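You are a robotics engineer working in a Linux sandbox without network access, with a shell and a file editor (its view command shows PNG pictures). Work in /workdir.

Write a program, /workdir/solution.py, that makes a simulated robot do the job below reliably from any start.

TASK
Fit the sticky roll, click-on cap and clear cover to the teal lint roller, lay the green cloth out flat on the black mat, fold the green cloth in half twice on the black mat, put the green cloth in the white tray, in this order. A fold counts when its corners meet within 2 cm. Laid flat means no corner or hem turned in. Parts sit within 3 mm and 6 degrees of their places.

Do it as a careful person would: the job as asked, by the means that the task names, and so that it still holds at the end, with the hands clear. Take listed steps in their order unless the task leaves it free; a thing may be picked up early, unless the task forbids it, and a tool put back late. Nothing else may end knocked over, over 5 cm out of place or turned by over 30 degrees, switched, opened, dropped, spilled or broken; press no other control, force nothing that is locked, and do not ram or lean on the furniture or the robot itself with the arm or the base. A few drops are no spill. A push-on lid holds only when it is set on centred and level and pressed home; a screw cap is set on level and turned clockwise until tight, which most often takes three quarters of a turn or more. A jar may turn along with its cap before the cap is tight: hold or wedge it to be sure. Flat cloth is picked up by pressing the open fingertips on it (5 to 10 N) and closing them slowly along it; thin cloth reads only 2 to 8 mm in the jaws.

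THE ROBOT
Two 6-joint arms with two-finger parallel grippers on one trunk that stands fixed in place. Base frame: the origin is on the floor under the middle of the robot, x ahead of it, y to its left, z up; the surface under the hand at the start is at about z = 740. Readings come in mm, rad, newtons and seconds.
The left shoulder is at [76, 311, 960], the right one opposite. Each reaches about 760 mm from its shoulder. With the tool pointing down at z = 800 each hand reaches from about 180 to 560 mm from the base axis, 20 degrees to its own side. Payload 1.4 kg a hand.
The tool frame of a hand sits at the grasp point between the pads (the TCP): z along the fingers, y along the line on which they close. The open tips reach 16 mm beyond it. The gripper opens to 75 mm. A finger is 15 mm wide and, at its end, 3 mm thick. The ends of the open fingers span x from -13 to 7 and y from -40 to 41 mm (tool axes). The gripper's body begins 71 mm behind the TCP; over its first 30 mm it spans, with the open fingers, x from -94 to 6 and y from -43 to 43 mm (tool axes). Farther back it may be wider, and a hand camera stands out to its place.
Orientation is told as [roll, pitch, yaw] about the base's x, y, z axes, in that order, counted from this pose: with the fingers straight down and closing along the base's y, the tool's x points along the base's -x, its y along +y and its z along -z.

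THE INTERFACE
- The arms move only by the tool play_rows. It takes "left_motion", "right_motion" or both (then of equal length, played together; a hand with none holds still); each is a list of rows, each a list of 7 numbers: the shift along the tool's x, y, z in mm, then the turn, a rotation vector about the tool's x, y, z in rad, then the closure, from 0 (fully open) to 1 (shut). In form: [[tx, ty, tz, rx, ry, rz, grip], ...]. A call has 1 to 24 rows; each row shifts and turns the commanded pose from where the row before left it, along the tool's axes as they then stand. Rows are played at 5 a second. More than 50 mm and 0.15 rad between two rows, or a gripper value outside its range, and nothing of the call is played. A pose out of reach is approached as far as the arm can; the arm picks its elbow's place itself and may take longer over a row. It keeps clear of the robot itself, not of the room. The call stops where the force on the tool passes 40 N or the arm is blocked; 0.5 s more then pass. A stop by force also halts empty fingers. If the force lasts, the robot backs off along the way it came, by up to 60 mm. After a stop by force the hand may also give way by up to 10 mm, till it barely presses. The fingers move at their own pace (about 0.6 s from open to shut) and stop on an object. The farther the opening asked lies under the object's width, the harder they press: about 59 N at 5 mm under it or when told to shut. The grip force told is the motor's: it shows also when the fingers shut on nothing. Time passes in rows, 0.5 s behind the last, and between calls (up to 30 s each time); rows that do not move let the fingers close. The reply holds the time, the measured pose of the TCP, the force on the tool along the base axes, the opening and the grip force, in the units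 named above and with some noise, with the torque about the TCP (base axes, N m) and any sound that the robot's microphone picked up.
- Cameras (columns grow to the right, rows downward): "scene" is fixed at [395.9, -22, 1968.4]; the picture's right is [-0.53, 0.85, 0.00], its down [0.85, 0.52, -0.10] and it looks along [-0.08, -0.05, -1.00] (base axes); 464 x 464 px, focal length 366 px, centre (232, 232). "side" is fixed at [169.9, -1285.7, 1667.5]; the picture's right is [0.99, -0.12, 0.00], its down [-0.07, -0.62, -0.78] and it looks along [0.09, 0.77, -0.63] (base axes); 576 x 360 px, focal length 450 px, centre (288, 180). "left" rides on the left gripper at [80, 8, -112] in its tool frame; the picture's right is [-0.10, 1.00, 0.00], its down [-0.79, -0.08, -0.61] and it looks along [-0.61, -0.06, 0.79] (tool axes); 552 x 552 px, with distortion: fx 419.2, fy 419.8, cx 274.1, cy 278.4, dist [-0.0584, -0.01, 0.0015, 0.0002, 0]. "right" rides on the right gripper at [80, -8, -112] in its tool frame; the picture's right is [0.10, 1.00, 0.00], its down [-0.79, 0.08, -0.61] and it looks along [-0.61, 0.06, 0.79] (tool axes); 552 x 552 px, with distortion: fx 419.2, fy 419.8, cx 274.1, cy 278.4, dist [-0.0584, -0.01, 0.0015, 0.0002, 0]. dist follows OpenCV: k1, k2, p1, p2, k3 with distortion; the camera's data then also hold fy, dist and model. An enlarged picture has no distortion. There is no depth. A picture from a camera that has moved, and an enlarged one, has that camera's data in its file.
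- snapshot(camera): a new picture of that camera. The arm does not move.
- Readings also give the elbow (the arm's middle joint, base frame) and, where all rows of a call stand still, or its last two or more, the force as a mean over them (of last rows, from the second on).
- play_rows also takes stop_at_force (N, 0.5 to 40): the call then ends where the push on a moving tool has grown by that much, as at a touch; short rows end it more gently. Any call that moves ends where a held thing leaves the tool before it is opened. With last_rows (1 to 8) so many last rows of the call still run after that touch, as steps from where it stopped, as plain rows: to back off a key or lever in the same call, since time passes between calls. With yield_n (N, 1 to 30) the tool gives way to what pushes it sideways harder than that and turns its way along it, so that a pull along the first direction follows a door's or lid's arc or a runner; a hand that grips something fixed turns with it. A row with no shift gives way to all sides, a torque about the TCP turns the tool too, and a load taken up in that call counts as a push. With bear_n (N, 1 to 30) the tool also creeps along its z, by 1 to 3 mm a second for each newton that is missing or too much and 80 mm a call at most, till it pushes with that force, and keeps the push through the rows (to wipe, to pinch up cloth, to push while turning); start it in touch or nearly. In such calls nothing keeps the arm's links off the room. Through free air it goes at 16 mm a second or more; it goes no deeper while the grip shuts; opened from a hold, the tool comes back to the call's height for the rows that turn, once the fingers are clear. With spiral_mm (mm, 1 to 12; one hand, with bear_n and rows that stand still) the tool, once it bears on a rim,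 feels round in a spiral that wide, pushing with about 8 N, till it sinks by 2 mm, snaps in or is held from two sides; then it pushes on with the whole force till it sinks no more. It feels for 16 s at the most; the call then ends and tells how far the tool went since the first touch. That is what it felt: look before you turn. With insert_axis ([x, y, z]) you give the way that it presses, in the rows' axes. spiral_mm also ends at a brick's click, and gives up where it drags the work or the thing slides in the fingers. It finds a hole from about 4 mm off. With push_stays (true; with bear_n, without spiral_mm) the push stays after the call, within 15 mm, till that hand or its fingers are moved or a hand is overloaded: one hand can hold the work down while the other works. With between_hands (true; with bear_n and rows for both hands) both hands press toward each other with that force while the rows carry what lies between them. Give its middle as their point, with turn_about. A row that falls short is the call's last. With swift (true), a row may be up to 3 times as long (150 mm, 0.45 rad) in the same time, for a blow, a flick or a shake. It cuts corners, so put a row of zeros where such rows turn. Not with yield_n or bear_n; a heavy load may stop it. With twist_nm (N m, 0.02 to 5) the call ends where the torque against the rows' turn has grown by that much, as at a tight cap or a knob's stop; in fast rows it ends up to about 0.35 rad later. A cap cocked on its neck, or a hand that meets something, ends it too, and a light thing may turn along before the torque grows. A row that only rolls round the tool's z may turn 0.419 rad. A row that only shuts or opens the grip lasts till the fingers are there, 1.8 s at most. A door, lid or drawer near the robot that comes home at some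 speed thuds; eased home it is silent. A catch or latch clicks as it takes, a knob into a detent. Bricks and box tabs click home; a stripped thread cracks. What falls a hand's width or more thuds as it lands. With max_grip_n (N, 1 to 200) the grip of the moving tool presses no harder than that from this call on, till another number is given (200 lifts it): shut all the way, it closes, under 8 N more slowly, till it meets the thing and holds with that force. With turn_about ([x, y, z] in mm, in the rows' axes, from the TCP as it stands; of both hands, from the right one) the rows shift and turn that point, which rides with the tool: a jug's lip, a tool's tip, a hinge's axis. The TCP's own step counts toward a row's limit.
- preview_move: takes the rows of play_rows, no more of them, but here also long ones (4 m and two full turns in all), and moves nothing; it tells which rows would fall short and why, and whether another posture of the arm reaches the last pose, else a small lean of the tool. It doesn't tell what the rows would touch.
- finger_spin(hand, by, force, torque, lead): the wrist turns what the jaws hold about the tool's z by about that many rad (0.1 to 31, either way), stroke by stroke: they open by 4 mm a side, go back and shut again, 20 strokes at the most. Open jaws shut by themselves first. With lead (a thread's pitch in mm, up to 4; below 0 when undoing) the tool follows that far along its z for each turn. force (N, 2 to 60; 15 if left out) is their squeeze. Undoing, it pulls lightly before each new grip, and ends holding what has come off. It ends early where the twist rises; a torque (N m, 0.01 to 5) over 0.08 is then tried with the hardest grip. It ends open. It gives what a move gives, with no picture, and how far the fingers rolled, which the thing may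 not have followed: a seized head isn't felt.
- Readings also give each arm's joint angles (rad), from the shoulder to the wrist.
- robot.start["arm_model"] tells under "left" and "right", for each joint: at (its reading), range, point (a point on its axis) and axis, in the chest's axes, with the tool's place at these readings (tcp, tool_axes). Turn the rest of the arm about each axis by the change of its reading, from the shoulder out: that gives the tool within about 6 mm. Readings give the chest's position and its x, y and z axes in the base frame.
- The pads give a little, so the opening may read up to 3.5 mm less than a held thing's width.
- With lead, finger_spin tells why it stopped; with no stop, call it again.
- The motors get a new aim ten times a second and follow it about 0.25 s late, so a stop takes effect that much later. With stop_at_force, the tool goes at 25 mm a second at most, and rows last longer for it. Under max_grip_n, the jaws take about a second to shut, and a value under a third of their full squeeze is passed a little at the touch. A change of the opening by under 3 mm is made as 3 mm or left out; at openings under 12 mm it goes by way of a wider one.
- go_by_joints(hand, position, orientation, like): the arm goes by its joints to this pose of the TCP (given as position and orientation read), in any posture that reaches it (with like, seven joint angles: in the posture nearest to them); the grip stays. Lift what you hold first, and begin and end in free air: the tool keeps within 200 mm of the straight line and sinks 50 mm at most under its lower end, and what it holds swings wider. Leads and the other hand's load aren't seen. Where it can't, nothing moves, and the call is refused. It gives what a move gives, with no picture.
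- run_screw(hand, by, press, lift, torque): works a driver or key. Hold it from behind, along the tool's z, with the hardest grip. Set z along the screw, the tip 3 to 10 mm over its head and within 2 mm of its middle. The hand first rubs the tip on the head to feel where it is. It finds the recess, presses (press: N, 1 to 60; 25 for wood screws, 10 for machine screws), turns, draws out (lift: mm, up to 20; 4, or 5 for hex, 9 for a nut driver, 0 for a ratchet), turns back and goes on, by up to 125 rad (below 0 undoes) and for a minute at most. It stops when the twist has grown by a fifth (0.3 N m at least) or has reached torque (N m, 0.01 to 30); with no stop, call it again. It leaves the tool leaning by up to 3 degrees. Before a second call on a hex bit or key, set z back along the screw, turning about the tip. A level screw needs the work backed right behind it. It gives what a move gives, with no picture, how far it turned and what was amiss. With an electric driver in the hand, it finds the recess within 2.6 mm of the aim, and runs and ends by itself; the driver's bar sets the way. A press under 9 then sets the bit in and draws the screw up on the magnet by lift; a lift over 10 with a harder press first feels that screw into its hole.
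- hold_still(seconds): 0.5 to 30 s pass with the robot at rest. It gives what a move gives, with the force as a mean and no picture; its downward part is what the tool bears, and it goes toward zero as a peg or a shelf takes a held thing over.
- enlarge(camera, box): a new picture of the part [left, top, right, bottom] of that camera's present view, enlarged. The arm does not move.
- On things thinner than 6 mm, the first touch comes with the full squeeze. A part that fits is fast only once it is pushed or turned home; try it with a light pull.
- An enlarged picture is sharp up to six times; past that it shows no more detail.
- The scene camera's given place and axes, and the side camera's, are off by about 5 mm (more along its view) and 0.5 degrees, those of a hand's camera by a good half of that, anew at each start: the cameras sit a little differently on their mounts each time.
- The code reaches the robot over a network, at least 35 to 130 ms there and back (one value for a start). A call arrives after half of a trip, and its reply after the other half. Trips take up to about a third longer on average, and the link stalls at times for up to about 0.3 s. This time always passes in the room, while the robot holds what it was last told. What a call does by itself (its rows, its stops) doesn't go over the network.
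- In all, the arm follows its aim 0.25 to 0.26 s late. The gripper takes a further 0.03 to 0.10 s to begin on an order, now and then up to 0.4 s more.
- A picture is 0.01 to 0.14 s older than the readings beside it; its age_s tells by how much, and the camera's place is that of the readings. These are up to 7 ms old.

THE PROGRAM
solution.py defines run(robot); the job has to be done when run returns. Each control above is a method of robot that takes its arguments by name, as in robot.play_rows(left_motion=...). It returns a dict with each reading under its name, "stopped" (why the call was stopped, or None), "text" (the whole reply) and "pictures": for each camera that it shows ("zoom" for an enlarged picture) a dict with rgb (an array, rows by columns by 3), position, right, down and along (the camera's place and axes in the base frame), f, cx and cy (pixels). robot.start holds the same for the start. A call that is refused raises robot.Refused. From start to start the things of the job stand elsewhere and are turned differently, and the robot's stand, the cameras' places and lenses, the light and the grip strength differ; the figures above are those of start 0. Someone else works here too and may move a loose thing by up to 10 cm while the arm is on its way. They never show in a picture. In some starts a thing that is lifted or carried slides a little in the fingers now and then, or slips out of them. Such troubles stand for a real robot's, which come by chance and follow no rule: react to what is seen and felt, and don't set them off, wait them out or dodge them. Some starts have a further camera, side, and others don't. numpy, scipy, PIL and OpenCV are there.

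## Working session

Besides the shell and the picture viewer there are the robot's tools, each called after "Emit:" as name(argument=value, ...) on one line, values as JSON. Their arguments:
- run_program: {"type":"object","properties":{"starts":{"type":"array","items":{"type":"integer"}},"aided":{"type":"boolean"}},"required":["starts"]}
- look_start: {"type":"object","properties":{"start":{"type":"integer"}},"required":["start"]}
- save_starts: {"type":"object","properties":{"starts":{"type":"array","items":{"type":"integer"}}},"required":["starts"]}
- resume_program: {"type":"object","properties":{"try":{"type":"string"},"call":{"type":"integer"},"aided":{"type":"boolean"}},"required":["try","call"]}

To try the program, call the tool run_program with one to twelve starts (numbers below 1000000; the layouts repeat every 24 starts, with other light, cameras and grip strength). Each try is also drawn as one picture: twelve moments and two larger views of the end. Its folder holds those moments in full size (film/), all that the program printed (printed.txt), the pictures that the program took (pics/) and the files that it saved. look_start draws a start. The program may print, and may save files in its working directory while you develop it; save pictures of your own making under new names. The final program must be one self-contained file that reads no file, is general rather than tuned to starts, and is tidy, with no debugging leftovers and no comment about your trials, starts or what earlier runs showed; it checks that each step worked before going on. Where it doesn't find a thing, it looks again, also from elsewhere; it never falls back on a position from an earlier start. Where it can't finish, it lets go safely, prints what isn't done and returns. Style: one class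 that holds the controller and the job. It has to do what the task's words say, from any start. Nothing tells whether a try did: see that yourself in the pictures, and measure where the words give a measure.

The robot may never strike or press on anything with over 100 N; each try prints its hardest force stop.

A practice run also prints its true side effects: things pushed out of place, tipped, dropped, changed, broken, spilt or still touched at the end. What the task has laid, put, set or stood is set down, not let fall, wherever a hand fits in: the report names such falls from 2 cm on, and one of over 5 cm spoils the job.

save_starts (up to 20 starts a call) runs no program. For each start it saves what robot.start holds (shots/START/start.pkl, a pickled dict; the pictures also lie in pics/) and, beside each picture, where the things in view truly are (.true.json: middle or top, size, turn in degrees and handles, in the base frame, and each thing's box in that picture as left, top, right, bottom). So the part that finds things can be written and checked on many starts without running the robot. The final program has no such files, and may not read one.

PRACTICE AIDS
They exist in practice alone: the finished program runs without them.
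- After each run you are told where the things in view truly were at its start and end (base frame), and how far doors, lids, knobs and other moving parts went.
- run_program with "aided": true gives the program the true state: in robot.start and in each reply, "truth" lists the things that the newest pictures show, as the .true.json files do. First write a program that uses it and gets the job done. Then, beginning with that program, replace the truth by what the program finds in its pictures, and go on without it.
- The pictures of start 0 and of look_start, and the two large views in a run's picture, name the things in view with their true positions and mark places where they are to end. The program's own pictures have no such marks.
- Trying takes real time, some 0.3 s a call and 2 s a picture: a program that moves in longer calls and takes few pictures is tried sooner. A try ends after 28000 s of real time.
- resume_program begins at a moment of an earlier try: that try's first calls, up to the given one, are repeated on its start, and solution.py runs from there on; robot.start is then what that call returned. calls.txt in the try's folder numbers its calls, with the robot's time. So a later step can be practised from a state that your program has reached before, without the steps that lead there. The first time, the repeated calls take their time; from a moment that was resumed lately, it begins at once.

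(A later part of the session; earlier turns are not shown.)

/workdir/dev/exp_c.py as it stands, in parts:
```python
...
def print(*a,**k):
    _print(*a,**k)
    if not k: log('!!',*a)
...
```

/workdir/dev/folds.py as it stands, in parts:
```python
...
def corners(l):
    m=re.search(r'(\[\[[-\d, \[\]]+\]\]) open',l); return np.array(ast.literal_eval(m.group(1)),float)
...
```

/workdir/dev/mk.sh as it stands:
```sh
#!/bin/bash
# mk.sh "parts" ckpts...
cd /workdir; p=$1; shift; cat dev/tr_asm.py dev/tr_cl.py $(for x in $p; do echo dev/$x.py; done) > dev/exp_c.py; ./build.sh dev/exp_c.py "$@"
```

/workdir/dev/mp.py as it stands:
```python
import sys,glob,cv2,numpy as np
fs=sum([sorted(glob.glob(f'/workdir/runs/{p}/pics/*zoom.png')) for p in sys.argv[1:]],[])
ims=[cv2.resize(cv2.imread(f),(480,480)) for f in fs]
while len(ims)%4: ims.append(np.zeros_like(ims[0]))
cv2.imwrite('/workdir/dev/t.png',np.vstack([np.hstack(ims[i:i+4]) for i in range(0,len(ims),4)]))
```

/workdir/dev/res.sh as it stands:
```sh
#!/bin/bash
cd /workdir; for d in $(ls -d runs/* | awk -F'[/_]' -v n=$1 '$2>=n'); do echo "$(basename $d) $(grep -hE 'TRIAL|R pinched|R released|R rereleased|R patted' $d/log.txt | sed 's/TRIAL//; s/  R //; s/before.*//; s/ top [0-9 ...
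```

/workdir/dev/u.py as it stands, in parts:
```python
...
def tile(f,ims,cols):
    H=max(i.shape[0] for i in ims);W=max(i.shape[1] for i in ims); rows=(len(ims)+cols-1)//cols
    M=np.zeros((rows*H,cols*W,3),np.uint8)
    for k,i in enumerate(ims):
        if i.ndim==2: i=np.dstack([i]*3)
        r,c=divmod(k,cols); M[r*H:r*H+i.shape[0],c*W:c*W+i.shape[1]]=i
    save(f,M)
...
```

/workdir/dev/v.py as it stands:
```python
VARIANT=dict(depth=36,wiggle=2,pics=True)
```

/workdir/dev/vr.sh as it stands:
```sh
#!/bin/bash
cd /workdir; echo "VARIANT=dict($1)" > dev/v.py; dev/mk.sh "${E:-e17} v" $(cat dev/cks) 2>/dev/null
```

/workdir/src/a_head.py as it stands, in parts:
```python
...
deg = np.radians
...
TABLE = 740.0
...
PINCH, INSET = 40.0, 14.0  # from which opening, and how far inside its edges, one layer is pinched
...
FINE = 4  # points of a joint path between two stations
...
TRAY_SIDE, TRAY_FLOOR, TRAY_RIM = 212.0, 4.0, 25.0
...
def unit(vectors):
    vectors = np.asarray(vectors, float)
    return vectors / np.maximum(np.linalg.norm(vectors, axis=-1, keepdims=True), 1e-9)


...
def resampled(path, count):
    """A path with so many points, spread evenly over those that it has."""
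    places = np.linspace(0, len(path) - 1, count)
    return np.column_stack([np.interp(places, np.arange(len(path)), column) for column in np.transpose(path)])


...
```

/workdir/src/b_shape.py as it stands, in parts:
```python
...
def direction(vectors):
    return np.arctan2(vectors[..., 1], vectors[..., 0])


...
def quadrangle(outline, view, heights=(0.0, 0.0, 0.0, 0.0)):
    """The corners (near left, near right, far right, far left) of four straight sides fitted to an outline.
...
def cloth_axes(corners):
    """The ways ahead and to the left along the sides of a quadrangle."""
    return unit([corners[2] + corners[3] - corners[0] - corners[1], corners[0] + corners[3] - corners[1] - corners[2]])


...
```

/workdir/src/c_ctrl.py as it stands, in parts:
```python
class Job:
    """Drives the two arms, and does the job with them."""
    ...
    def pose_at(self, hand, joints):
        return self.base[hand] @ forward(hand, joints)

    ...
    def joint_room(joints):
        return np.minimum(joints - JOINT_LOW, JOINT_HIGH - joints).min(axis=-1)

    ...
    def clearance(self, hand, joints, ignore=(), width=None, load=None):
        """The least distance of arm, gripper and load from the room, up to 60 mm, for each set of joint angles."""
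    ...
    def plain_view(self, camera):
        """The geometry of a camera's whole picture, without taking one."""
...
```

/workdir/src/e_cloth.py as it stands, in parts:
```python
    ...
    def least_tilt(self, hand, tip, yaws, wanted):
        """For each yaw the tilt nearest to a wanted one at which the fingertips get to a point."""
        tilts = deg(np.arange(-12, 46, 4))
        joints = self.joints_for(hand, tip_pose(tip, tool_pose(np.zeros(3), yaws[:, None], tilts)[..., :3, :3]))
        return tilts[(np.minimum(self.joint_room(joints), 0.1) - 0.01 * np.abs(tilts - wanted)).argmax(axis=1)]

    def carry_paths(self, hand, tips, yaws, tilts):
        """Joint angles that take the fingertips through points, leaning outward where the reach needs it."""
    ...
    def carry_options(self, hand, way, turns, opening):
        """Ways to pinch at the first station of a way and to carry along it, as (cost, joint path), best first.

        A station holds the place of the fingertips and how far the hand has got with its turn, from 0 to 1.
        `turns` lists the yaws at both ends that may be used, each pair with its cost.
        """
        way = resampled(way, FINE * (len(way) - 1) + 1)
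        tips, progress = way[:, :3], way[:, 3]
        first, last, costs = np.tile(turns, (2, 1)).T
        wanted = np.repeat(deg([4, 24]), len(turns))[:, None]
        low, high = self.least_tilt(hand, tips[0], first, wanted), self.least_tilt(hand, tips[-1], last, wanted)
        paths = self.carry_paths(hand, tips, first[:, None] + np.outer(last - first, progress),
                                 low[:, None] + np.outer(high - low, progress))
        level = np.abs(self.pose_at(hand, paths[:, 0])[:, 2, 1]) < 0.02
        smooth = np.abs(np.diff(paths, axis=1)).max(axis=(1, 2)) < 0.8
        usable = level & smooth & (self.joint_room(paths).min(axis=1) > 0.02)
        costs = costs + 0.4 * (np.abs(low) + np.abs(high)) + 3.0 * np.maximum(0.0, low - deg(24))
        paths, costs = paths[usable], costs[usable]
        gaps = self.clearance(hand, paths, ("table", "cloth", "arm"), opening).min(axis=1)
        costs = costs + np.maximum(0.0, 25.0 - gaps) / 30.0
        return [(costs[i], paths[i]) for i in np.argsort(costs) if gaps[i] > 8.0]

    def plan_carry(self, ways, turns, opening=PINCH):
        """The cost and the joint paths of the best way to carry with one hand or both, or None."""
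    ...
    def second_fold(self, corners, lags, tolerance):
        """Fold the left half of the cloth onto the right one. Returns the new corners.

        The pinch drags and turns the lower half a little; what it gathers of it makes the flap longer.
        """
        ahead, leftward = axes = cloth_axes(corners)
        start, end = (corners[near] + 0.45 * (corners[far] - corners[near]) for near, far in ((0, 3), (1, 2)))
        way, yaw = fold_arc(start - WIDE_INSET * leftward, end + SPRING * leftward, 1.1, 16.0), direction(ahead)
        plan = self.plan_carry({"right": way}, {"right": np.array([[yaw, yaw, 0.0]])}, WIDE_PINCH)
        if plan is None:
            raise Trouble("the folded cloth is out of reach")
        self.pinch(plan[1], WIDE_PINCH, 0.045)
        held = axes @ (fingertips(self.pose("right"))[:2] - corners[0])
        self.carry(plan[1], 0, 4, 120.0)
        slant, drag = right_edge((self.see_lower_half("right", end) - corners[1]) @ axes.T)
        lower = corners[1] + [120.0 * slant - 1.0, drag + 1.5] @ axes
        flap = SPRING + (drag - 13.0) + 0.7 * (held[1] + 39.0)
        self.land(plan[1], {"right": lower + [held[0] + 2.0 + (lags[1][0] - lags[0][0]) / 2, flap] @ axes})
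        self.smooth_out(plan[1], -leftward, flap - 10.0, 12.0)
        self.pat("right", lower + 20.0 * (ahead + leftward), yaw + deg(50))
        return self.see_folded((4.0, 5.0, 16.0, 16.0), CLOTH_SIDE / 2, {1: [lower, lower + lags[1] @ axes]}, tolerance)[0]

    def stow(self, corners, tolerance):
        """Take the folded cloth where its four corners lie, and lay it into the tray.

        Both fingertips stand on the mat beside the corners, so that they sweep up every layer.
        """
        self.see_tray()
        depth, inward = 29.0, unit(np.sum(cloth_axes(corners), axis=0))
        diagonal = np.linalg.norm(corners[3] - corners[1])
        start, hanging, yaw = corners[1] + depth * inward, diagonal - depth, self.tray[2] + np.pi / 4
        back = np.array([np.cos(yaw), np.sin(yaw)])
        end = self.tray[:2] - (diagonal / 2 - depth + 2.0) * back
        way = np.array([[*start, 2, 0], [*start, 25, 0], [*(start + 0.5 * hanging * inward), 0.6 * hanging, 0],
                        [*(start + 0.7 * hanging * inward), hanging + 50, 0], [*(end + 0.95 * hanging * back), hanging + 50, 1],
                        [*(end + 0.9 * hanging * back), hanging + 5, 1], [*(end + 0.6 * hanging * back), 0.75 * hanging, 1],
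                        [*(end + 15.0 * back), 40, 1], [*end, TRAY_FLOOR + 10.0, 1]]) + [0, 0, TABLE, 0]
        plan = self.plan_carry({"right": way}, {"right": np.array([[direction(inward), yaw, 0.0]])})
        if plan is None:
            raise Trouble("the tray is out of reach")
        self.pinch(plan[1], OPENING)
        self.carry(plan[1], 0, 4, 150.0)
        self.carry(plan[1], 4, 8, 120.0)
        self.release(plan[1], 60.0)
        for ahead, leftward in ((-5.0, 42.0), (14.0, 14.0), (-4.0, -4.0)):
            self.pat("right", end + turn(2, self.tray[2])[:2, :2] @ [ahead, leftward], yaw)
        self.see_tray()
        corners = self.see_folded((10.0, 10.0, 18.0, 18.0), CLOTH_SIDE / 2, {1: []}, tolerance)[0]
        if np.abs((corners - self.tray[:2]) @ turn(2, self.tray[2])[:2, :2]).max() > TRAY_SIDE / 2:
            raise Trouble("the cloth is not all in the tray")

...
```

Emit:
resume_program(try="082_start16", call=339, aided=true)

```text
start 16: the program ran to its end; ended at 621 s after 11 calls; force stops 0; side effects: none; picture: runs/098_start16/film.png
truly, at the start (base frame, mm): teal lint roller middle [488.0, 141.0, 832.0], turned 3.0 degrees; sticky roll middle [657.0, 150.0, 790.0], turned -42.0 degrees; clear cover middle [671.0, 281.0, 800.0], turned -137.0 degrees; click-on cap middle [501.0, 391.0, 746.0], turned -118.0 degrees; green cloth middle [338.0, 241.0, 763.0], its own corners [[244.0, 267.0, 742.0], [339.0, 198.0, 741.0], [275.0, 181.0, 763.0], [411.0, 377.0, 744.0]], 23% lying open; black mat top [475.0, -155.0, 740.0], turned -90.0 degrees; cloth tray top [385.0, -535.0, 744.0], turned -90.0 degrees
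truly, at the end (base frame, mm): teal lint roller middle [418.0, 550.0, 832.0], turned 61.0 degrees; clear cover middle [418.0, 552.0, 874.0], turned -97.0 degrees; green cloth middle [383.0, -539.0, 754.0], its own corners [[313.0, -610.0, 772.0], [307.0, -615.0, 764.0], [312.0, -614.0, 760.0], [312.0, -616.0, 749.0]], 26% lying open; black mat top [475.0, -155.0, 740.0], turned -90.0 degrees; cloth tray top [385.0, -535.0, 744.0], turned -90.0 degrees; white tray middle [385.0, -535.0, 752.0], turned -90.0 degrees; chair glide pack middle [570.0, -530.0, 749.0], turned 0.0 degrees; upholstery soap pack middle [570.0, -445.0, 749.0], turned 0.0 degrees
```

```bash
cd /workdir; dev/vr.sh "depth=36,again=1"
```

```text
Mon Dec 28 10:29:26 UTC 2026
```

Emit:
resume_program(try="082_start16", call=339, aided=true)

```text
start 16: the program ran to its end; ended at 639 s after 20 calls; force stops 0; side effects: none; picture: runs/099_start16/film.png
truly, at the start (base frame, mm): teal lint roller middle [488.0, 141.0, 832.0], turned 3.0 degrees; sticky roll middle [657.0, 150.0, 790.0], turned -42.0 degrees; clear cover middle [671.0, 281.0, 800.0], turned -137.0 degrees; click-on cap middle [501.0, 391.0, 746.0], turned -118.0 degrees; green cloth middle [338.0, 241.0, 763.0], its own corners [[244.0, 267.0, 742.0], [339.0, 198.0, 741.0], [275.0, 181.0, 763.0], [411.0, 377.0, 744.0]], 23% lying open; black mat top [475.0, -155.0, 740.0], turned -90.0 degrees; cloth tray top [385.0, -535.0, 744.0], turned -90.0 degrees
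truly, at the end (base frame, mm): teal lint roller middle [418.0, 550.0, 832.0], turned 61.0 degrees; clear cover middle [418.0, 552.0, 874.0], turned -97.0 degrees; green cloth middle [382.0, -549.0, 757.0], its own corners [[301.0, -612.0, 776.0], [303.0, -623.0, 767.0], [305.0, -622.0, 761.0], [317.0, -611.0, 746.0]], 24% lying open; black mat top [475.0, -155.0, 740.0], turned -90.0 degrees; cloth tray top [385.0, -535.0, 744.0], turned -90.0 degrees; white tray middle [385.0, -535.0, 752.0], turned -90.0 degrees; chair glide pack middle [570.0, -530.0, 749.0], turned 0.0 degrees; upholstery soap pack middle [570.0, -445.0, 749.0], turned 0.0 degrees
```

```bash
cd /workdir; dev/vr.sh "depth=36,wiggle=2,pics=True"
```

```text
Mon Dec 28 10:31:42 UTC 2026
```

Emit:
resume_program(try="082_start16", call=339, aided=true)

```text
start 16: the program ran to its end; ended at 622 s after 14 calls; force stops 0; side effects: none; picture: runs/100_start16/film.png
truly, at the start (base frame, mm): teal lint roller middle [488.0, 141.0, 832.0], turned 3.0 degrees; sticky roll middle [657.0, 150.0, 790.0], turned -42.0 degrees; clear cover middle [671.0, 281.0, 800.0], turned -137.0 degrees; click-on cap middle [501.0, 391.0, 746.0], turned -118.0 degrees; green cloth middle [338.0, 241.0, 763.0], its own corners [[244.0, 267.0, 742.0], [339.0, 198.0, 741.0], [275.0, 181.0, 763.0], [411.0, 377.0, 744.0]], 23% lying open; black mat top [475.0, -155.0, 740.0], turned -90.0 degrees; cloth tray top [385.0, -535.0, 744.0], turned -90.0 degrees
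truly, at the end (base frame, mm): teal lint roller middle [418.0, 550.0, 832.0], turned 61.0 degrees; clear cover middle [418.0, 552.0, 874.0], turned -97.0 degrees; green cloth middle [386.0, -545.0, 756.0], its own corners [[308.0, -611.0, 774.0], [307.0, -619.0, 767.0], [310.0, -619.0, 763.0], [321.0, -615.0, 750.0]], 25% lying open; black mat top [475.0, -155.0, 740.0], turned -90.0 degrees; cloth tray top [385.0, -535.0, 744.0], turned -90.0 degrees; white tray middle [385.0, -535.0, 752.0], turned -90.0 degrees; chair glide pack middle [570.0, -530.0, 749.0], turned 0.0 degrees; upholstery soap pack middle [570.0, -445.0, 749.0], turned 0.0 degrees
```

```bash
cd /workdir; dev/res.sh 96; python3 dev/mp.py '100*'
```

```text
096_start16  {'depth': 26, 'off': -4} |pinched w 7.0 at [17, -7] [[2, 4], [2, -2], [5, 11]] z[5, 26, 30, 45] sp 13/42|released [[4, -5], [0, -8], [2, 3]] z[8, 13, 16, 27] sp 11/19|
097_start16  {'depth': 26, 'off': 4} |pinched w 7.0 at [16, -1] [[2, 5], [4, 0], [7, 4]] z[9, 26, 27, 41] sp 8/33|released [[0, 1], [-7, 3], [-2, 5]] z[9, 12, 12, 23] sp 8/15|
098_start16  {'depth': 26, 'force': 7} |pinched w 7.8 at [17, -1] [[-1, 2], [0, -4], [5, 4]] z[8, 15, 17, 24] sp 9/17|released [[0, 2], [-5, 1], [1, 6]] z[9, 20, 24, 32] sp 8/24|
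099_start16  {'depth': 36, 'again': 1} |pinched w 9.6 at [28, -3] [[2, 8], [-2, 10], [4, 8]] z[6, 28, 32, 39] sp 10/34|released [[-24, -7], [-28, -6], [-26, 2]] z[6, 20, 24, 32] sp 29/37|rereleased [[-12, -11], [-14, -12], [-16, -1]] z[6, 21, 27, 36] sp 18/34|
100_start16  {'depth': 36, 'wiggle': 2, 'pics': True} |pinched w 9.6 at [28, -3] [[1, 9], [-1, 10], [4, 8]] z[6, 27, 32, 39] sp 10/34|released [[-11, -4], [-14, -4], [-13, 4]] z[10, 23, 27, 34] sp 15/28|
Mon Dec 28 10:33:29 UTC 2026
```

```bash
cd /workdir; cat > dev/off2.py <<'P'
import sys,pickle,glob
exec(''.join(open(f).read() for f in sorted(glob.glob('/workdir/src/[a-y]_*.py'))))
np.set_printoptions(precision=2,suppress=True,linewidth=200)
def load(p):
    C=pickle.load(open(p,'rb')); j=Job.__new__(Job); j.__dict__.update(C['state']); j.reading=C['reading']; j.lens={k:dict(v,rgb=np.zeros(v['rgb'],np.uint8)) for k,v in C['lens'].items()}; j.T=C['T']; return j
P
cat > dev/x.py <<'P'
exec(open('dev/off2.py').read())
j=load('runs/082_start15/ck_see261.pkl'); v=j.plain_view('scene'); corners=quadrangle(j.outline,v,(4.,5.,16.,16.))[0]; print(corners,j.mat,j.obstacles.keys())
j.tray=np.array([j.mat[0]-92,j.mat[1]-380,0.])
depth, inward = 25.0, unit(np.sum(cloth_axes(corners), axis=0))
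diagonal = np.linalg.norm(corners[3] - corners[1])
start, hanging, yaw = corners[1] + depth * inward, diagonal - depth, j.tray[2] + np.pi / 4
back = np.array([np.cos(yaw), np.sin(yaw)])
end = j.tray[:2] - (diagonal / 2 - depth + 2.0) * back
way = np.array([[*start, 2, 0], [*start, 25, 0], [*(start + 0.5 * hanging * inward), 0.6 * hanging, 0],
                [*(start + 0.7 * hanging * inward), hanging + 50, 0], [*(end + 0.95 * hanging * back), hanging + 50, 1],
                [*(end + 0.9 * hanging * back), hanging + 5, 1], [*(end + 0.6 * hanging * back), 0.75 * hanging, 1],
                [*(end + 15.0 * back), 40, 1], [*end, TRAY_FLOOR + 10.0, 1]]) + [0, 0, TABLE, 0]
hand='right'; turns=np.array([[direction(inward), yaw, 0.0]])
way = resampled(way, FINE * (len(way) - 1) + 1)
tips, progress = way[:, :3], way[:, 3]
first, last, costs = np.tile(turns, (2, 1)).T
wanted = np.repeat(deg([4, 24]), len(turns))[:, None]
low, high = j.least_tilt(hand, tips[0], first, wanted), j.least_tilt(hand, tips[-1], last, wanted)
paths = j.carry_paths(hand, tips, first[:, None] + np.outer(last - first, progress), low[:, None] + np.outer(high - low, progress))
print(np.degrees(low),np.degrees(high),j.pose_at(hand, paths[:, 0])[:, 2, 1]); print(j.joint_room(paths)); print(j.clearance(hand, paths, ("table", "cloth", "arm"), PINCH)); print(paths[0,0])
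P
python3 dev/x.py
```

```text
[[ 257.29  -29.76]
 [ 238.26 -188.3 ]
 [ 404.02 -200.98]
 [ 412.01  -45.62]] [ 426.48 -107.97   -0.01] dict_keys(['cloth', 'roller'])
[ 4. 24.] [ 4. 24.] [0. 0.]
[[0.54 0.55 0.55 0.56 0.56 0.7  0.79 0.67 0.55 0.41 0.31 0.21 0.09 0.14 0.15 0.14 0.1  0.15 0.16 0.17 0.17 0.24 0.29 0.35 0.41 0.51 0.61 0.53 0.44 0.43 0.42 0.41 0.39]
 [0.17 0.17 0.18 0.19 0.2  0.33 0.47 0.57 0.62 0.61 0.62 0.59 0.46 0.44 0.38 0.29 0.16 0.2  0.24 0.29 0.33 0.37 0.4  0.44 0.47 0.5  0.41 0.31 0.23 0.21 0.2  0.19 0.18]]
[[  3.47   3.47   3.47   3.47   3.47  22.61  41.74  60.    60.    60.    60.    60.    60.    60.    60.    60.    60.    60.    60.    60.    60.    60.    60.    60.    60.    60.    60.    60.
   60.    60.    58.96  52.46  45.96]
 [-25.03 -25.03 -25.03 -25.03 -25.03  -5.9   13.24  32.37  51.51  60.    60.    60.    60.    60.    60.    60.    60.    60.    60.    60.    60.    60.    60.    60.    60.    60.    60.    60.
   60.    60.    58.45  51.95  45.45]]
[ 0.61  0.35  0.86  0.31  0.02 -0.08]
```

```bash
cd /workdir; python3 - <<'P'
p='src/e_cloth.py'; s=open(p).read()
s=s.replace("""        first, last, costs = np.tile(turns, (2, 1)).T
        wanted = np.repeat(deg([4, 24]), len(turns))[:, None]
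""","""        first, last, costs = np.tile(turns, (3, 1)).T
        wanted = np.repeat(deg([4, 24, -12]), len(turns))[:, None]
""")
s=s.replace("3.0 * np.maximum(0.0, low - deg(24))","3.0 * np.abs(low - np.clip(low, deg(-4), deg(24))) + 0.3 * (wanted[:, 0] < 0)")
s=s.replace("depth, inward = 29.0,","depth, inward = 25.5,")
s=s.replace("[held[0] + 2.0 + (lags","[held[0] + 3.5 + (lags")
open(p,'w').write(s)
P
cat >> dev/x.py <<'P'
w=way[::FINE]; print(j.plan_carry({"right": w}, {"right": turns})[0])
P
python3 dev/x.py | tail -1; cat src/d_roller.py
```

```text
0.8864306286700949

    # ------------------------------------------------------------ finding the parts

    def group(self, name):
        """A part with whatever is fitted to it, as [(name, height)]."""
        return [(name, 0.0)] + [(part, SEATS[part]) for part in self.fitted if name == "roller"]

    def note(self, name, pose):
        """Remember how a part rests, and keep clear of it."""
        self.poses[name] = pose
        if not on_end(pose):
            self.toppled.add(name)
        if upright(pose):
            self.obstacles[name] = [(*pose[:2, 3], radius, TABLE + foot + top) for part, foot in self.group(name)
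                                    for (radius, top, _), above in zip(PROFILES[part], PROFILES[part][1:])
                                    if above[0] < radius]
        else:
            axis = transform(pose, np.outer(np.linspace(0.1, 0.9, 7), part_height(name) * UP))
            self.obstacles[name] = [(x, y, part_radius(name), z + part_radius(name)) for x, y, z in axis]

    def forget(self, name):
        self.poses.pop(name, None)
        self.obstacles.pop(name, None)

    def measure(self, view, name, pose, reach, bare=False):
        """The pose of a resting part near a given one, and the share of its outline that is seen there.

        Of a `bare` roller only its own edges count, as the parts on it have some play.
        """
        group, pose = self.group(name)[:1 if bare else None], settled(name, pose)
        blockers = [(part, lifted(rest, height)) for other, rest in dict(self.poses, **{name: pose}).items()
                    for part, height in self.group(other) if (part, height) not in group]
        if self.held:
            blockers.append((self.held, self.held_pose()))
        steps, give = np.arange(-reach, reach + 1.0, 1.5), 0.7 if view["camera"] == "scene" else 2.5
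        if not on_end(pose):
            search = [(1, steps), (2, steps), (3, deg(np.arange(-6, 7, 2)))]
            return fit_body(view, group, pose, np.array([give, 5, 5, 0.08, 0.004, 0, 0]), search, part_height(name) / 2, blockers)
        top, spread = 0.9 * part_height(name), np.array([5, 5, give, 0.004, 0.004, 0, 0])
        leaning, share = fit_body(view, group, pose, spread, [(0, steps), (1, steps)], top, blockers)
        return shifted(pose, (lifted(leaning, top) - lifted(pose, top))[:3, 3]), share

    def on_open_table(self, point):
        """Whether a point is on the table at the left arm's side, and not where the leaflet stands."""
        ahead, leftward = point[:2] - self.mat[:2]
        return ahead > -235.0 and leftward > -240.0 and (ahead < 250.0 or leftward > 240.0)

    def wrong_way_round(self, view, name, pose):
        """Whether a part's foot is where a pose has its top.

        The cap shows that. The cover is taken to be as it was, and else like the roll, whose ends are
        equal, to have its top toward the arm, as it is stood up by that.
        """
        axis, facing = pose[:3, 2], unit(view["pose"][:3, 3] - pose[:3, 3]) @ pose[:3, 2]
        before = self.poses[name][:3, 2] @ axis if name in self.poses else 0.0
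        if name == "cap" and abs(facing) > 0.5:
            return hollow_shows(view, pose) == (facing > 0)
        if name in ("cap", "cover") and abs(before) > 0.5:
            return before < 0
        return name != "roller" and axis @ (arm_base("left") - midpoint(name, pose)) < 0

    def find(self, view, name, low, high):
        """Look for a part where it was, and if in doubt all over a region of the table; note it if it is there."""
        def rated(guesses):
            measured = [(merit, *self.measure(view, name, pose, 6.0)) for merit, pose in guesses
                        if merit > 0.25 and self.on_open_table(midpoint(name, pose))]
            return [(merit + share + 0.12 * on_end(pose), pose) for merit, pose, share in measured]

        found = rated([colour_match(view, self.group(name), [self.poses[name]], 6.0)] if name in self.poses else [])
        if not found or found[0][0] < 1.4:
            found += rated(spot(view, self.group(name), low, high))
        merit, pose = max(found, key=lambda guess: guess[0], default=(0.0, None))
        if merit < 1.0 or not (in_full_view(view, name, pose) or merit > 1.4 and upright(pose)):
            return False
        self.note(name, settled(name, turned_over(name, pose) if self.wrong_way_round(view, name, pose) else pose))
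        return True

    def watch(self, hand, target):
        """Take a hand to where its camera sees a point from above; returns whether there is such a place."""
        mount = self.given_mount[hand]
        yaws, tilts, distances = np.meshgrid(deg(np.arange(-40, 41, 20)), deg([-15, 0, 15, 30]), [330, 400, 470])
        turned = tool_pose(np.zeros(3), bearing(hand, target) + yaws.ravel(), tilts.ravel())
        cameras = turned @ mount
        sight = unit(cameras[:, :3, 2] - 0.3 * cameras[:, :3, 1])
        poses = shifted(turned, target - sight * distances.reshape(-1, 1) - cameras[:, :3, 3])
        joints = self.joints_for(hand, poses)
        usable = (self.joint_room(joints) > 0.08) & (self.clearance(hand, joints) > 30.0) & (poses[:, 2, 3] > TABLE + 215)
        if usable.any():
            self.travel(hand, poses[np.where(usable, np.abs(yaws + tilts).ravel(), np.inf).argmin()])
        return usable.any()

    def survey(self):
        """Find the parts that rest on the table, and the cloth. Returns the names of missing parts."""
        self.park()
        missing = [name for name in PROFILES if name not in self.fitted and name != self.held]
        middle, low, high = self.mat[:2], self.mat[:2] + TABLE_LOW * [1, 0.4], self.mat[:2] + TABLE_HIGH
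        for index, offset in enumerate(([90, 480], [0, 0], [90, 750])):
            if missing or index == 0:
                view = self.look("scene", around(middle + offset, 310.0, 0.0, 100.0))
                if index == 0:
                    self.note_cloth(view)
                missing = [name for name in missing if not self.find(view, name, low, high)]
        guesses = [np.array(self.obstacles[name][0][:2]) for name in missing if name in self.obstacles]
        for target in guesses + [middle + offset for offset in ([150, 350], [100, 560], [-60, 700], [50, 100])]:
            if missing and self.watch("left", np.append(target, TABLE + 40.0)):
                view = self.look("left")
                missing = [name for name in missing if not self.find(view, name, target - 220.0, target + 220.0)]
        for name in missing:
            self.poses.pop(name, None)
        return missing

    # ------------------------------------------------------------ handling the parts

    def held_pose(self):
        return self.pose("left") @ np.linalg.inv(self.hold)

    def grip_on(self, name):
        return GRIPS["roller with " + self.fitted[-1] if name == "roller" and self.fitted else name]

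    def jaw_width(self, name):
        return min(OPENING, self.grip_on(name)[0] + 26.0)

    def holds(self, name, tilts):
        """Ways to hold a part, as poses of the tool in the part's frame; loose parts are held by the nearer end."""
        _, height, pad = self.grip_on(name)
        heights = np.where((np.abs(tilts) > deg(92)) & (name != "roller"), part_height(name) - height, height)
        poses = tool_pose(np.outer(heights, UP), 0.0, tilts)
        return shifted(poses, -poses[:, :3, :3] @ pad)

    def ways(self, name, rests, holds, stages=((0.0, 0.0), (30.0, 0.0)), ignore=()):
        """For each hold the index of the best of several resting poses of a part, and its merit; zero is no way.

        The hand takes the part through stages (height, twist), and comes to and leaves the first along its fingers.
        """
        poses = [shifted(rests @ standing(np.zeros(3), 0.0, twist), height * UP)[:, None] @ holds for height, twist in stages]
        joints = self.joints_for("left", np.array(poses + [backed(poses[0], way) for way in (30.0, 60.0, 90.0)]))
        room, slant = self.joint_room(joints).min(axis=0), np.abs(poses[0][..., 2, 1])
        usable = (room > 0.04) & (fingertips(poses[0])[..., 2] - slant * self.jaw_width(name) / 2 > TABLE)
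        gap = np.zeros(room.shape)
        gap[usable] = self.clearance("left", joints[:, usable], (name, "table", "arm") + ignore,
                                     self.jaw_width(name), NO_LOAD).min(axis=0)
        merit = np.minimum(gap, 20.0) / 20.0 + np.minimum(room, 0.25) / 0.25 + 2.0 - np.abs(joints[0, ..., 5]) / 2.0 - slant
        merit *= (gap > 6.0) * self.random.uniform(max(0.4, 1.0 - 0.1 * self.setbacks), 1.0, merit.shape)
        return merit.argmax(axis=0), merit.max(axis=0)

    def take(self, name, hold):
        """Look at a resting part from close by, and pick it up."""
        self.set_grip("left", self.jaw_width(name), rows=2, max_grip_n=200)
        middle = midpoint(name, self.poses[name])
        self.travel("left", backed(self.poses[name] @ hold, 90.0), margin=20.0)
        view = self.look("left", np.vstack([around(middle, 60.0, 0.0, 30.0), lifted(self.poses[name], part_height(name))[:3, 3]]))
        pose, share = self.measure(view, name, self.poses[name], 12.0)
        if share < 0.45 or name == "cap" and self.wrong_way_round(view, name, pose):
            self.find(self.look("left"), name, middle[:2] - 150.0, middle[:2] + 150.0)
            raise Trouble("the %s is not as it was seen" % name)
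        del self.poses[name]
        self.grasp(name, pose, hold)
        self.forget(name)
        self.glide("left", shifted(self.goal_pose("left"), 30.0 * UP), speed=90.0)
        self.check_held()

    def grasp(self, name, pose, hold):
        """Bring the open fingers along their length to a part, and close them on it."""
        if self.glide("left", backed(pose @ hold, 45.0), pose @ hold, speed=90.0):
            raise Trouble("the hand met something on its way to the %s" % name)
        self.settle("left", pose @ hold, 1.5 if self.grip_on(name)[2][2] else 3.0)
        self.set_grip("left", 0.0, rows=1, max_grip_n=FIRM_GRIP if name == "roller" else GENTLE_GRIP)
        self.set_grip("left", 0.0, rows=2)
        if abs(self.width("left") + 1.0 - self.grip_on(name)[0]) > 4.0:
            raise Trouble("the fingers missed the %s" % name)
        tool, axis = self.pose("left"), pose[:3, 2]
        ahead, away = unit(np.cross(tool[:3, 1], axis)), tool[:3, 3] - pose[:3, 3]
        self.adopt_hold(name, tool_pose([away @ ahead, 0.0, away @ axis], 0.0, np.arctan2(tool[:3, 2] @ ahead, -tool[:3, 2] @ axis)))

    def adopt_hold(self, name, hold):
        self.held, self.hold = name, hold
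        spheres = part_spheres(name)
        self.load["left"] = np.column_stack([transform(np.linalg.inv(hold), spheres[:, :3]), spheres[:, 3]])

    def check_held(self):
        """Notice if the part is lost, and keep well clear of where it may have fallen."""
        if self.width("left") < 0.6 * self.grip_on(self.held)[0]:
            name, self.held, self.load["left"] = self.held, None, NO_LOAD
            self.obstacles[name] = [(*self.held_pose()[:2, 3], 110.0, TABLE + part_height(name))]
            raise Trouble("the %s slipped out of the fingers" % name)

    def carry_part(self, pose):
        """Take the held part to a pose, slowly, so that it would not topple or roll far if it fell."""
        try:
            self.travel("left", pose @ self.hold, margin=20.0, speed=110.0)
        except Trouble:
            self.set_grip("left", 0.0, rows=10)
            self.check_held()
            raise
        self.check_held()

    def inspect_held(self, view):
        """See how the part sits in the fingers."""
        name, guess = self.held, view["tool"] @ np.linalg.inv(self.hold)
        spread = np.array([1.2, 0.5, 1.2, 0.008, 0.03 if name == "cap" else 0.012, 0.0, 0.012 * (name in ("roll", "cover"))])
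        slides = [(0, np.arange(-9, 10, 1.5)), (2, np.arange(-33, 7, 1.5)), (4, deg(np.arange(-16, 17, 2)))]
        (pose, share), (slid, slid_share) = (fit_body(dict(view, mask=0 * view["mask"]), self.group(name), guess, spread, search,
                                                      self.hold[2, 3]) for search in ((), slides))
        if max(share, slid_share) > 0.35:
            self.adopt_hold(name, np.linalg.inv(slid if slid_share > share + 0.12 else pose) @ view["tool"])

    def let_go(self):
        """Open the fingers and draw them back from the part."""
        width = self.jaw_width(self.held) if self.held else OPENING
        self.set_grip("left", min(self.width("left") + 4.0, OPENING), rows=2, max_grip_n=200)
        self.set_grip("left", width, rows=2)
        self.held, self.load["left"] = None, NO_LOAD
        path = self.line_path("left", [backed(self.goal_pose("left"), 80.0)])
        self.follow({"left": np.clip(path, JOINT_LOW, JOINT_HIGH)}, 100.0)

    @staticmethod
    def attitudes(name, place):
        """Sets of poses in which a part may be let go at a place, best first.

        These are upright or nearly so, then lying with the top toward the arm, then lying across.
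        """
        out, sets = bearing("left", place), []
        lying = itertools.product((-0.4, 0.2, 0.45), LYING[name] + deg([0, -10, 10]))
        for most_outward, tip in [(1.0, tip) for tip in deg([0, 8, 25] if name == "cap" else [0, 8])] + list(lying):
            rests = np.concatenate([resting(name, place, side * tip, out + TURNS) for side in (1, -1)])
            sets.append(rests[rests[:, :3, 2] @ turn(2, out)[:, 0] < most_outward])
        return sets

    def set_down(self):
        """Set the held part down at a free place: upright if the hand can do that, else lying."""
        name = self.held
        for rests in itertools.chain(*zip(*[self.attitudes(name, place) for place in self.spots(name)])):
            (index,), (merit,) = self.ways(name, rests, self.hold[None])
            if merit > 0:
                self.carry_part(shifted(rests[index], 30.0 * UP))
                self.inspect_held(self.look("left"))
                self.glide("left", *[shifted(rests[index], height * UP) @ self.hold for height in (15.0, -3.0)], speed=50.0)
                self.check_held()
                self.note(name, settled(name, self.held_pose()))
                return self.let_go()
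        raise Trouble("there is no room to set the %s down" % name)

    def spots(self, name):
        """Free places for a part, best first: well off the mat for the roller, on the mat for the others."""
        grid = np.mgrid[-180:300:20, -100:790:20].reshape(2, -1).T
        places = on_table(self.mat[:2] + grid)
        merit = self.spot_merit(name, places)
        return places[np.argsort(-merit)[:min(40, np.sum(merit > 0))]]

    def spot_merit(self, name, places):
        columns = np.array([column for other, columns in self.obstacles.items() if other != name for column in columns])
        gap = np.min(np.linalg.norm(places[:, None, :2] - columns[:, :2], axis=2) - columns[:, 2], axis=1)
        reach = np.linalg.norm((places - arm_base("left"))[:, :2], axis=1)
        off_mat = places[:, 1] - self.mat[1] - MAT_SIZE[1] / 2
        scene = self.plain_view("scene")
        seen = in_sight(np.zeros(scene["rgb"].shape[:2]), project(scene, places + 190.0 * UP))
        cramped = np.maximum(0.0, 380.0 - places[:, 0]) * (off_mat < 0.0)
        merit = 300.0 + np.minimum(gap, 140.0) - np.abs(reach - 435.0) + 25.0 * seen - 0.05 * np.abs(off_mat) - cramped
        return merit * (gap > 65.0) * (np.abs(reach - 440.0) < 80.0) * (off_mat > 220.0 if name == "roller" else off_mat < 0.0)

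    def hold_worth(self, name, holds):
        """For each hold how near to upright the part could be set down with it; zero if not at all."""
        reached = [self.ways(name, rests, holds)[1] for place in self.spots(name)[:1] for rests in self.attitudes(name, place)]
        return np.max([np.zeros(len(holds))] + [(merits + 3.0 * rank) * (merits > 0)
                                                for rank, merits in enumerate(reached[::-1])], axis=0)

    def move(self, name, depth=0):
        """Carry a part to a free place and stand it up there, or else first one that is in its way."""
        pose = self.poses[name]
        tilts = deg(np.arange(-40, 71, 5) if upright(pose) else np.arange(-180, 180, 5))
        holds = self.holds(name, tilts)
        worth = 1.0 - 0.6 * np.abs(tilts - deg(30)) if upright(pose) else self.hold_worth(name, holds)
        others = [other for other in self.poses if other != name]
        for ignore in [(), ("cloth",)] + [("cloth", other) for other in others] + [("cloth", *others)]:
            spins, merits = self.ways(name, pose @ SPINS, holds, ignore=ignore)
            merits = (merits + worth) * (merits * worth > 0)
            if merits.max() > 0 and len(ignore) < 2:
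                self.take(name, SPINS[spins[merits.argmax()]] @ holds[merits.argmax()])
                return self.set_down()
            if merits.max() > 0 and depth < 2:
                return self.move(min(ignore[1:], key=lambda other: np.linalg.norm((self.poses[other] - pose)[:2, 3])), depth + 1)
        raise Trouble("the %s is out of reach" % name)

    # ------------------------------------------------------------ the lint roller

    @staticmethod
    def descent(name):
        """Heights and twists by which a part goes on: fine steps down to its entry, then long ones."""
        heights = np.arange(206.0, max(SEATS[name], 161.0), -3.5)
        rest = heights[-1] - SEATS[name]
        heights = np.append(heights, np.linspace(heights[-1], SEATS[name] - 1.5, int(rest / 22) + 2)[1:])
        return list(zip(heights, deg(2.0) * (np.arange(len(heights)) - 8)))

    def ways_on(self, name, holds):
        """For each hold the best spin with which a part goes onto the roller, and its merit."""
        stages = self.descent(name)
        spins, merits = self.ways(name, self.poses["roller"] @ SPINS, holds, [stages[-1], stages[0]], ("roller",))
        return SPINS[spins], merits

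    def sight(self, spin):
        """Hold the part where the roller's top shows beside or under it, and measure both in one picture."""
        roller, small = self.poses["roller"], self.held == "cap"
        offsets = [[-10.0, 0.0, 235.0]] if small else [[-45.0, side, 206.0] for side in (70.0, -70.0)]
        poses = roller @ spin @ make_pose(offsets, np.eye(3))
        joints = self.joints_for("left", poses @ self.hold)
        self.carry_part(poses[np.argmax(np.minimum(self.clearance("left", joints), 30.0) / 300.0 + self.joint_room(joints))])
        view = self.look("left", np.vstack([around(roller[:3, 3], 30.0, 50.0, 190.0),
                                            around(self.held_pose()[:3, 3], 30.0, 200.0, 240.0 + part_height(self.held))]))
        self.inspect_held(view)
        roller, share = self.measure(view, "roller", roller, 12.0, bare=small)
        if share < 0.4:
            raise Trouble("the roller is no longer where it was")
        self.note("roller", roller)

    def lower_on(self, spin):
        """Twist the held part down onto the roller; returns whether it got to its seat.

        The twist keeps every joint moving one way, so that friction leaves a steady error to steer against.
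        """
        stages = [self.poses["roller"] @ spin @ standing(np.zeros(3), *stage) for stage in self.descent(self.held)]
        self.glide("left", lifted(stages[0], 6.0) @ self.hold, speed=100.0)
        bias = np.zeros(3)
        for stage in stages:
            stopped = self.step("left", shifted(stage @ self.hold, bias))
            self.check_held()
            miss = self.held_pose()[:3, 3] - stage[:3, 3]
            if stopped or miss[2] > (6.0 if stage[2, 3] > TABLE + 160.0 else 11.0):
                self.glide("left", stages[0] @ self.hold, speed=60.0)
                return False
            bias[:2] -= 0.6 * np.clip(miss[:2], -2.5, 2.5)
        return True

    def press_home(self):
        """Push the held part down, harder each time, and let go. Returns whether it was heard to snap."""
        self.set_grip("left", 0.0, rows=2, max_grip_n=FIRM_GRIP)
        self.goal["left"], pushing, snapped = self.true_joints("left"), 0.0, False
        for force in [9.0, 14.0, 19.0, 24.0, 30.0] if self.held == "cap" else [5.0]:
            stopped = self.push_down("left", np.linspace(pushing, force, 3)[1:])
            pushing, snapped = 0.0 if stopped else force, "heard" in self.reading["text"]
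            if stopped or snapped:
                break
        self.push_down("left", np.linspace(pushing, 0.0, 4)[1:])
        self.let_go()
        return snapped

    def put_on(self, spin):
        """Bring the held part to its seat on the roller. Returns whether it was heard to snap."""
        for _ in range(4):
            self.sight(spin)
            (spin,), (merit,) = self.ways_on(self.held, self.hold[None])
            if merit == 0:
                raise Trouble("the %s has turned too far in the fingers" % self.held)
            if self.lower_on(spin):
                return self.press_home()
        if self.held == "cover" and "cover" in self.toppled:
            self.adopt_hold("cover", turned_over("cover", np.eye(4)) @ self.hold)
            raise Trouble("the cover seems to be upside down")
        raise Trouble("the %s would not go on" % self.held)

    def height_on_roller(self, name):
        """How far above its seat the hand's camera sees a part on the roller, or None if it isn't there."""
        view = self.look("left", around(self.poses["roller"][:3, 3], 45.0, 0.0, 230.0))
        under = self.group("roller")
        self.fitted.append(name)
        roller = self.measure(view, "roller", self.poses["roller"], 6.0)[0]
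        self.fitted.pop()
        pose, share = fit_body(view, [(name, 0.0)], lifted(roller, SEATS[name]), np.array([0.7, 0.7, 3, 0.01, 0.01, 0, 0]),
                               [(2, np.arange(-2.0, 112.0))], blockers=[(part, lifted(roller, height)) for part, height in under])
        if share < 0.4 or colour_match(view, [(name, 0.0)], [pose], 3.0)[0] < 0.15:
            return None
        self.note("roller", roller)
        return pose[2, 3] - roller[2, 3] - SEATS[name]

    def fit(self, name):
        """Take a part and fit it to the roller, or first bring it to where that can be done."""
        tilts = deg(np.arange(10, 51, 5))
        holds = self.holds(name, tilts)
        spins, merits = self.ways_on(name, holds)
        pick_spins, pick_merits = self.ways(name, self.poses[name] @ SPINS, holds)
        total = (merits + pick_merits - 0.9 * np.abs(tilts - deg(25))) * (merits * pick_merits > 0)
        if total.max() == 0:
            return self.move(name if merits.max() > 0 else self.nearest_to_roller())
        hold, spin = holds[total.argmax()], spins[total.argmax()]
        self.take(name, SPINS[pick_spins[total.argmax()]] @ hold)
        try:
            snapped = self.put_on(spin)
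        except Trouble as trouble:
            if self.held:
                raise
            print("Looking at the roller:", trouble)
            snapped = False
            self.let_go()
            self.travel("left", backed(lifted(self.poses["roller"], SEATS[name]) @ spin @ hold, 80.0), 20.0, (name,))
        self.see_seated(name, spin @ hold, snapped)

    def see_seated(self, name, hold, snapped):
        """Make sure that a part is on its seat, and push it home if it sits higher."""
        for _ in range(3):
            rise = 0.0 if snapped and name == "cap" else self.height_on_roller(name)
            if rise is None:
                raise Trouble("the %s is not on the roller" % name)
            if rise < (1.5 if name == "cap" else 2.5):
                self.forget(name)
                self.fitted.append(name)
                return self.note("roller", self.poses["roller"])
            seat = lifted(self.poses["roller"], SEATS[name])
            self.set_grip("left", self.jaw_width(name), rows=2)
            self.grasp(name, lifted(seat, rise), hold)
            self.glide("left", shifted(self.goal_pose("left"), -rise * UP), speed=40.0)
            snapped = self.press_home()
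        raise Trouble("the %s is not on its seat" % name)

    def nearest_to_roller(self):
        return min((name for name in self.poses if name != "roller"),
                   key=lambda name: np.linalg.norm((self.poses[name] - self.poses["roller"])[:2, 3]))

    def withdraw(self):
        """Draw the empty left hand back from whatever it is at."""
        if not self.held and self.clearance("left", self.goal["left"]) < 10.0:
            self.let_go()

    def assemble(self):
        """Fit roll, cap and cover to the roller, in this order."""
        for _ in range(24):
            todo = [name for name in SEATS if name not in self.fitted]
            if not todo:
                return
            try:
                missing = self.survey()
                fallen = [name for name, pose in self.poses.items() if not upright(pose)]
                if self.held:
                    self.set_down()
                elif "roller" in missing or todo[0] in missing:
                    raise Trouble("the %s is not to be seen" % missing[0])
                elif fallen:
                    self.move(fallen[0])
                elif not self.fitted and self.spot_merit("roller", self.poses["roller"][None, :3, 3])[0] == 0:
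                    self.move("roller")
                else:
                    self.fit(todo[0])
            except SETBACKS as setback:
                print("Trying again:", setback)
                self.setbacks += 1
                self.withdraw()
        raise Trouble("the lint roller could not be put together")

    def note_cloth(self, view):
        """Keep clear of the cloth, which may be heaped up toward its middle."""
        low, step = self.mat[:2] + TABLE_LOW, 5.0
        plan = plan_image(view, low, self.mat[:2] + TABLE_HIGH, TABLE + 10.0, step)
        patches = blobs(tinted(plan, view["cast"], "cloth"), 100)
        if patches:
            inward = step * ndimage.distance_transform_edt(np.any(patches, axis=0))[::5, ::5]
            self.obstacles["cloth"] = [(*(low + 5 * step * index), 15.0, TABLE + min(20.0 + 1.2 * inward[tuple(index)], 70.0))
                                       for index in np.argwhere(inward > 0)]
```

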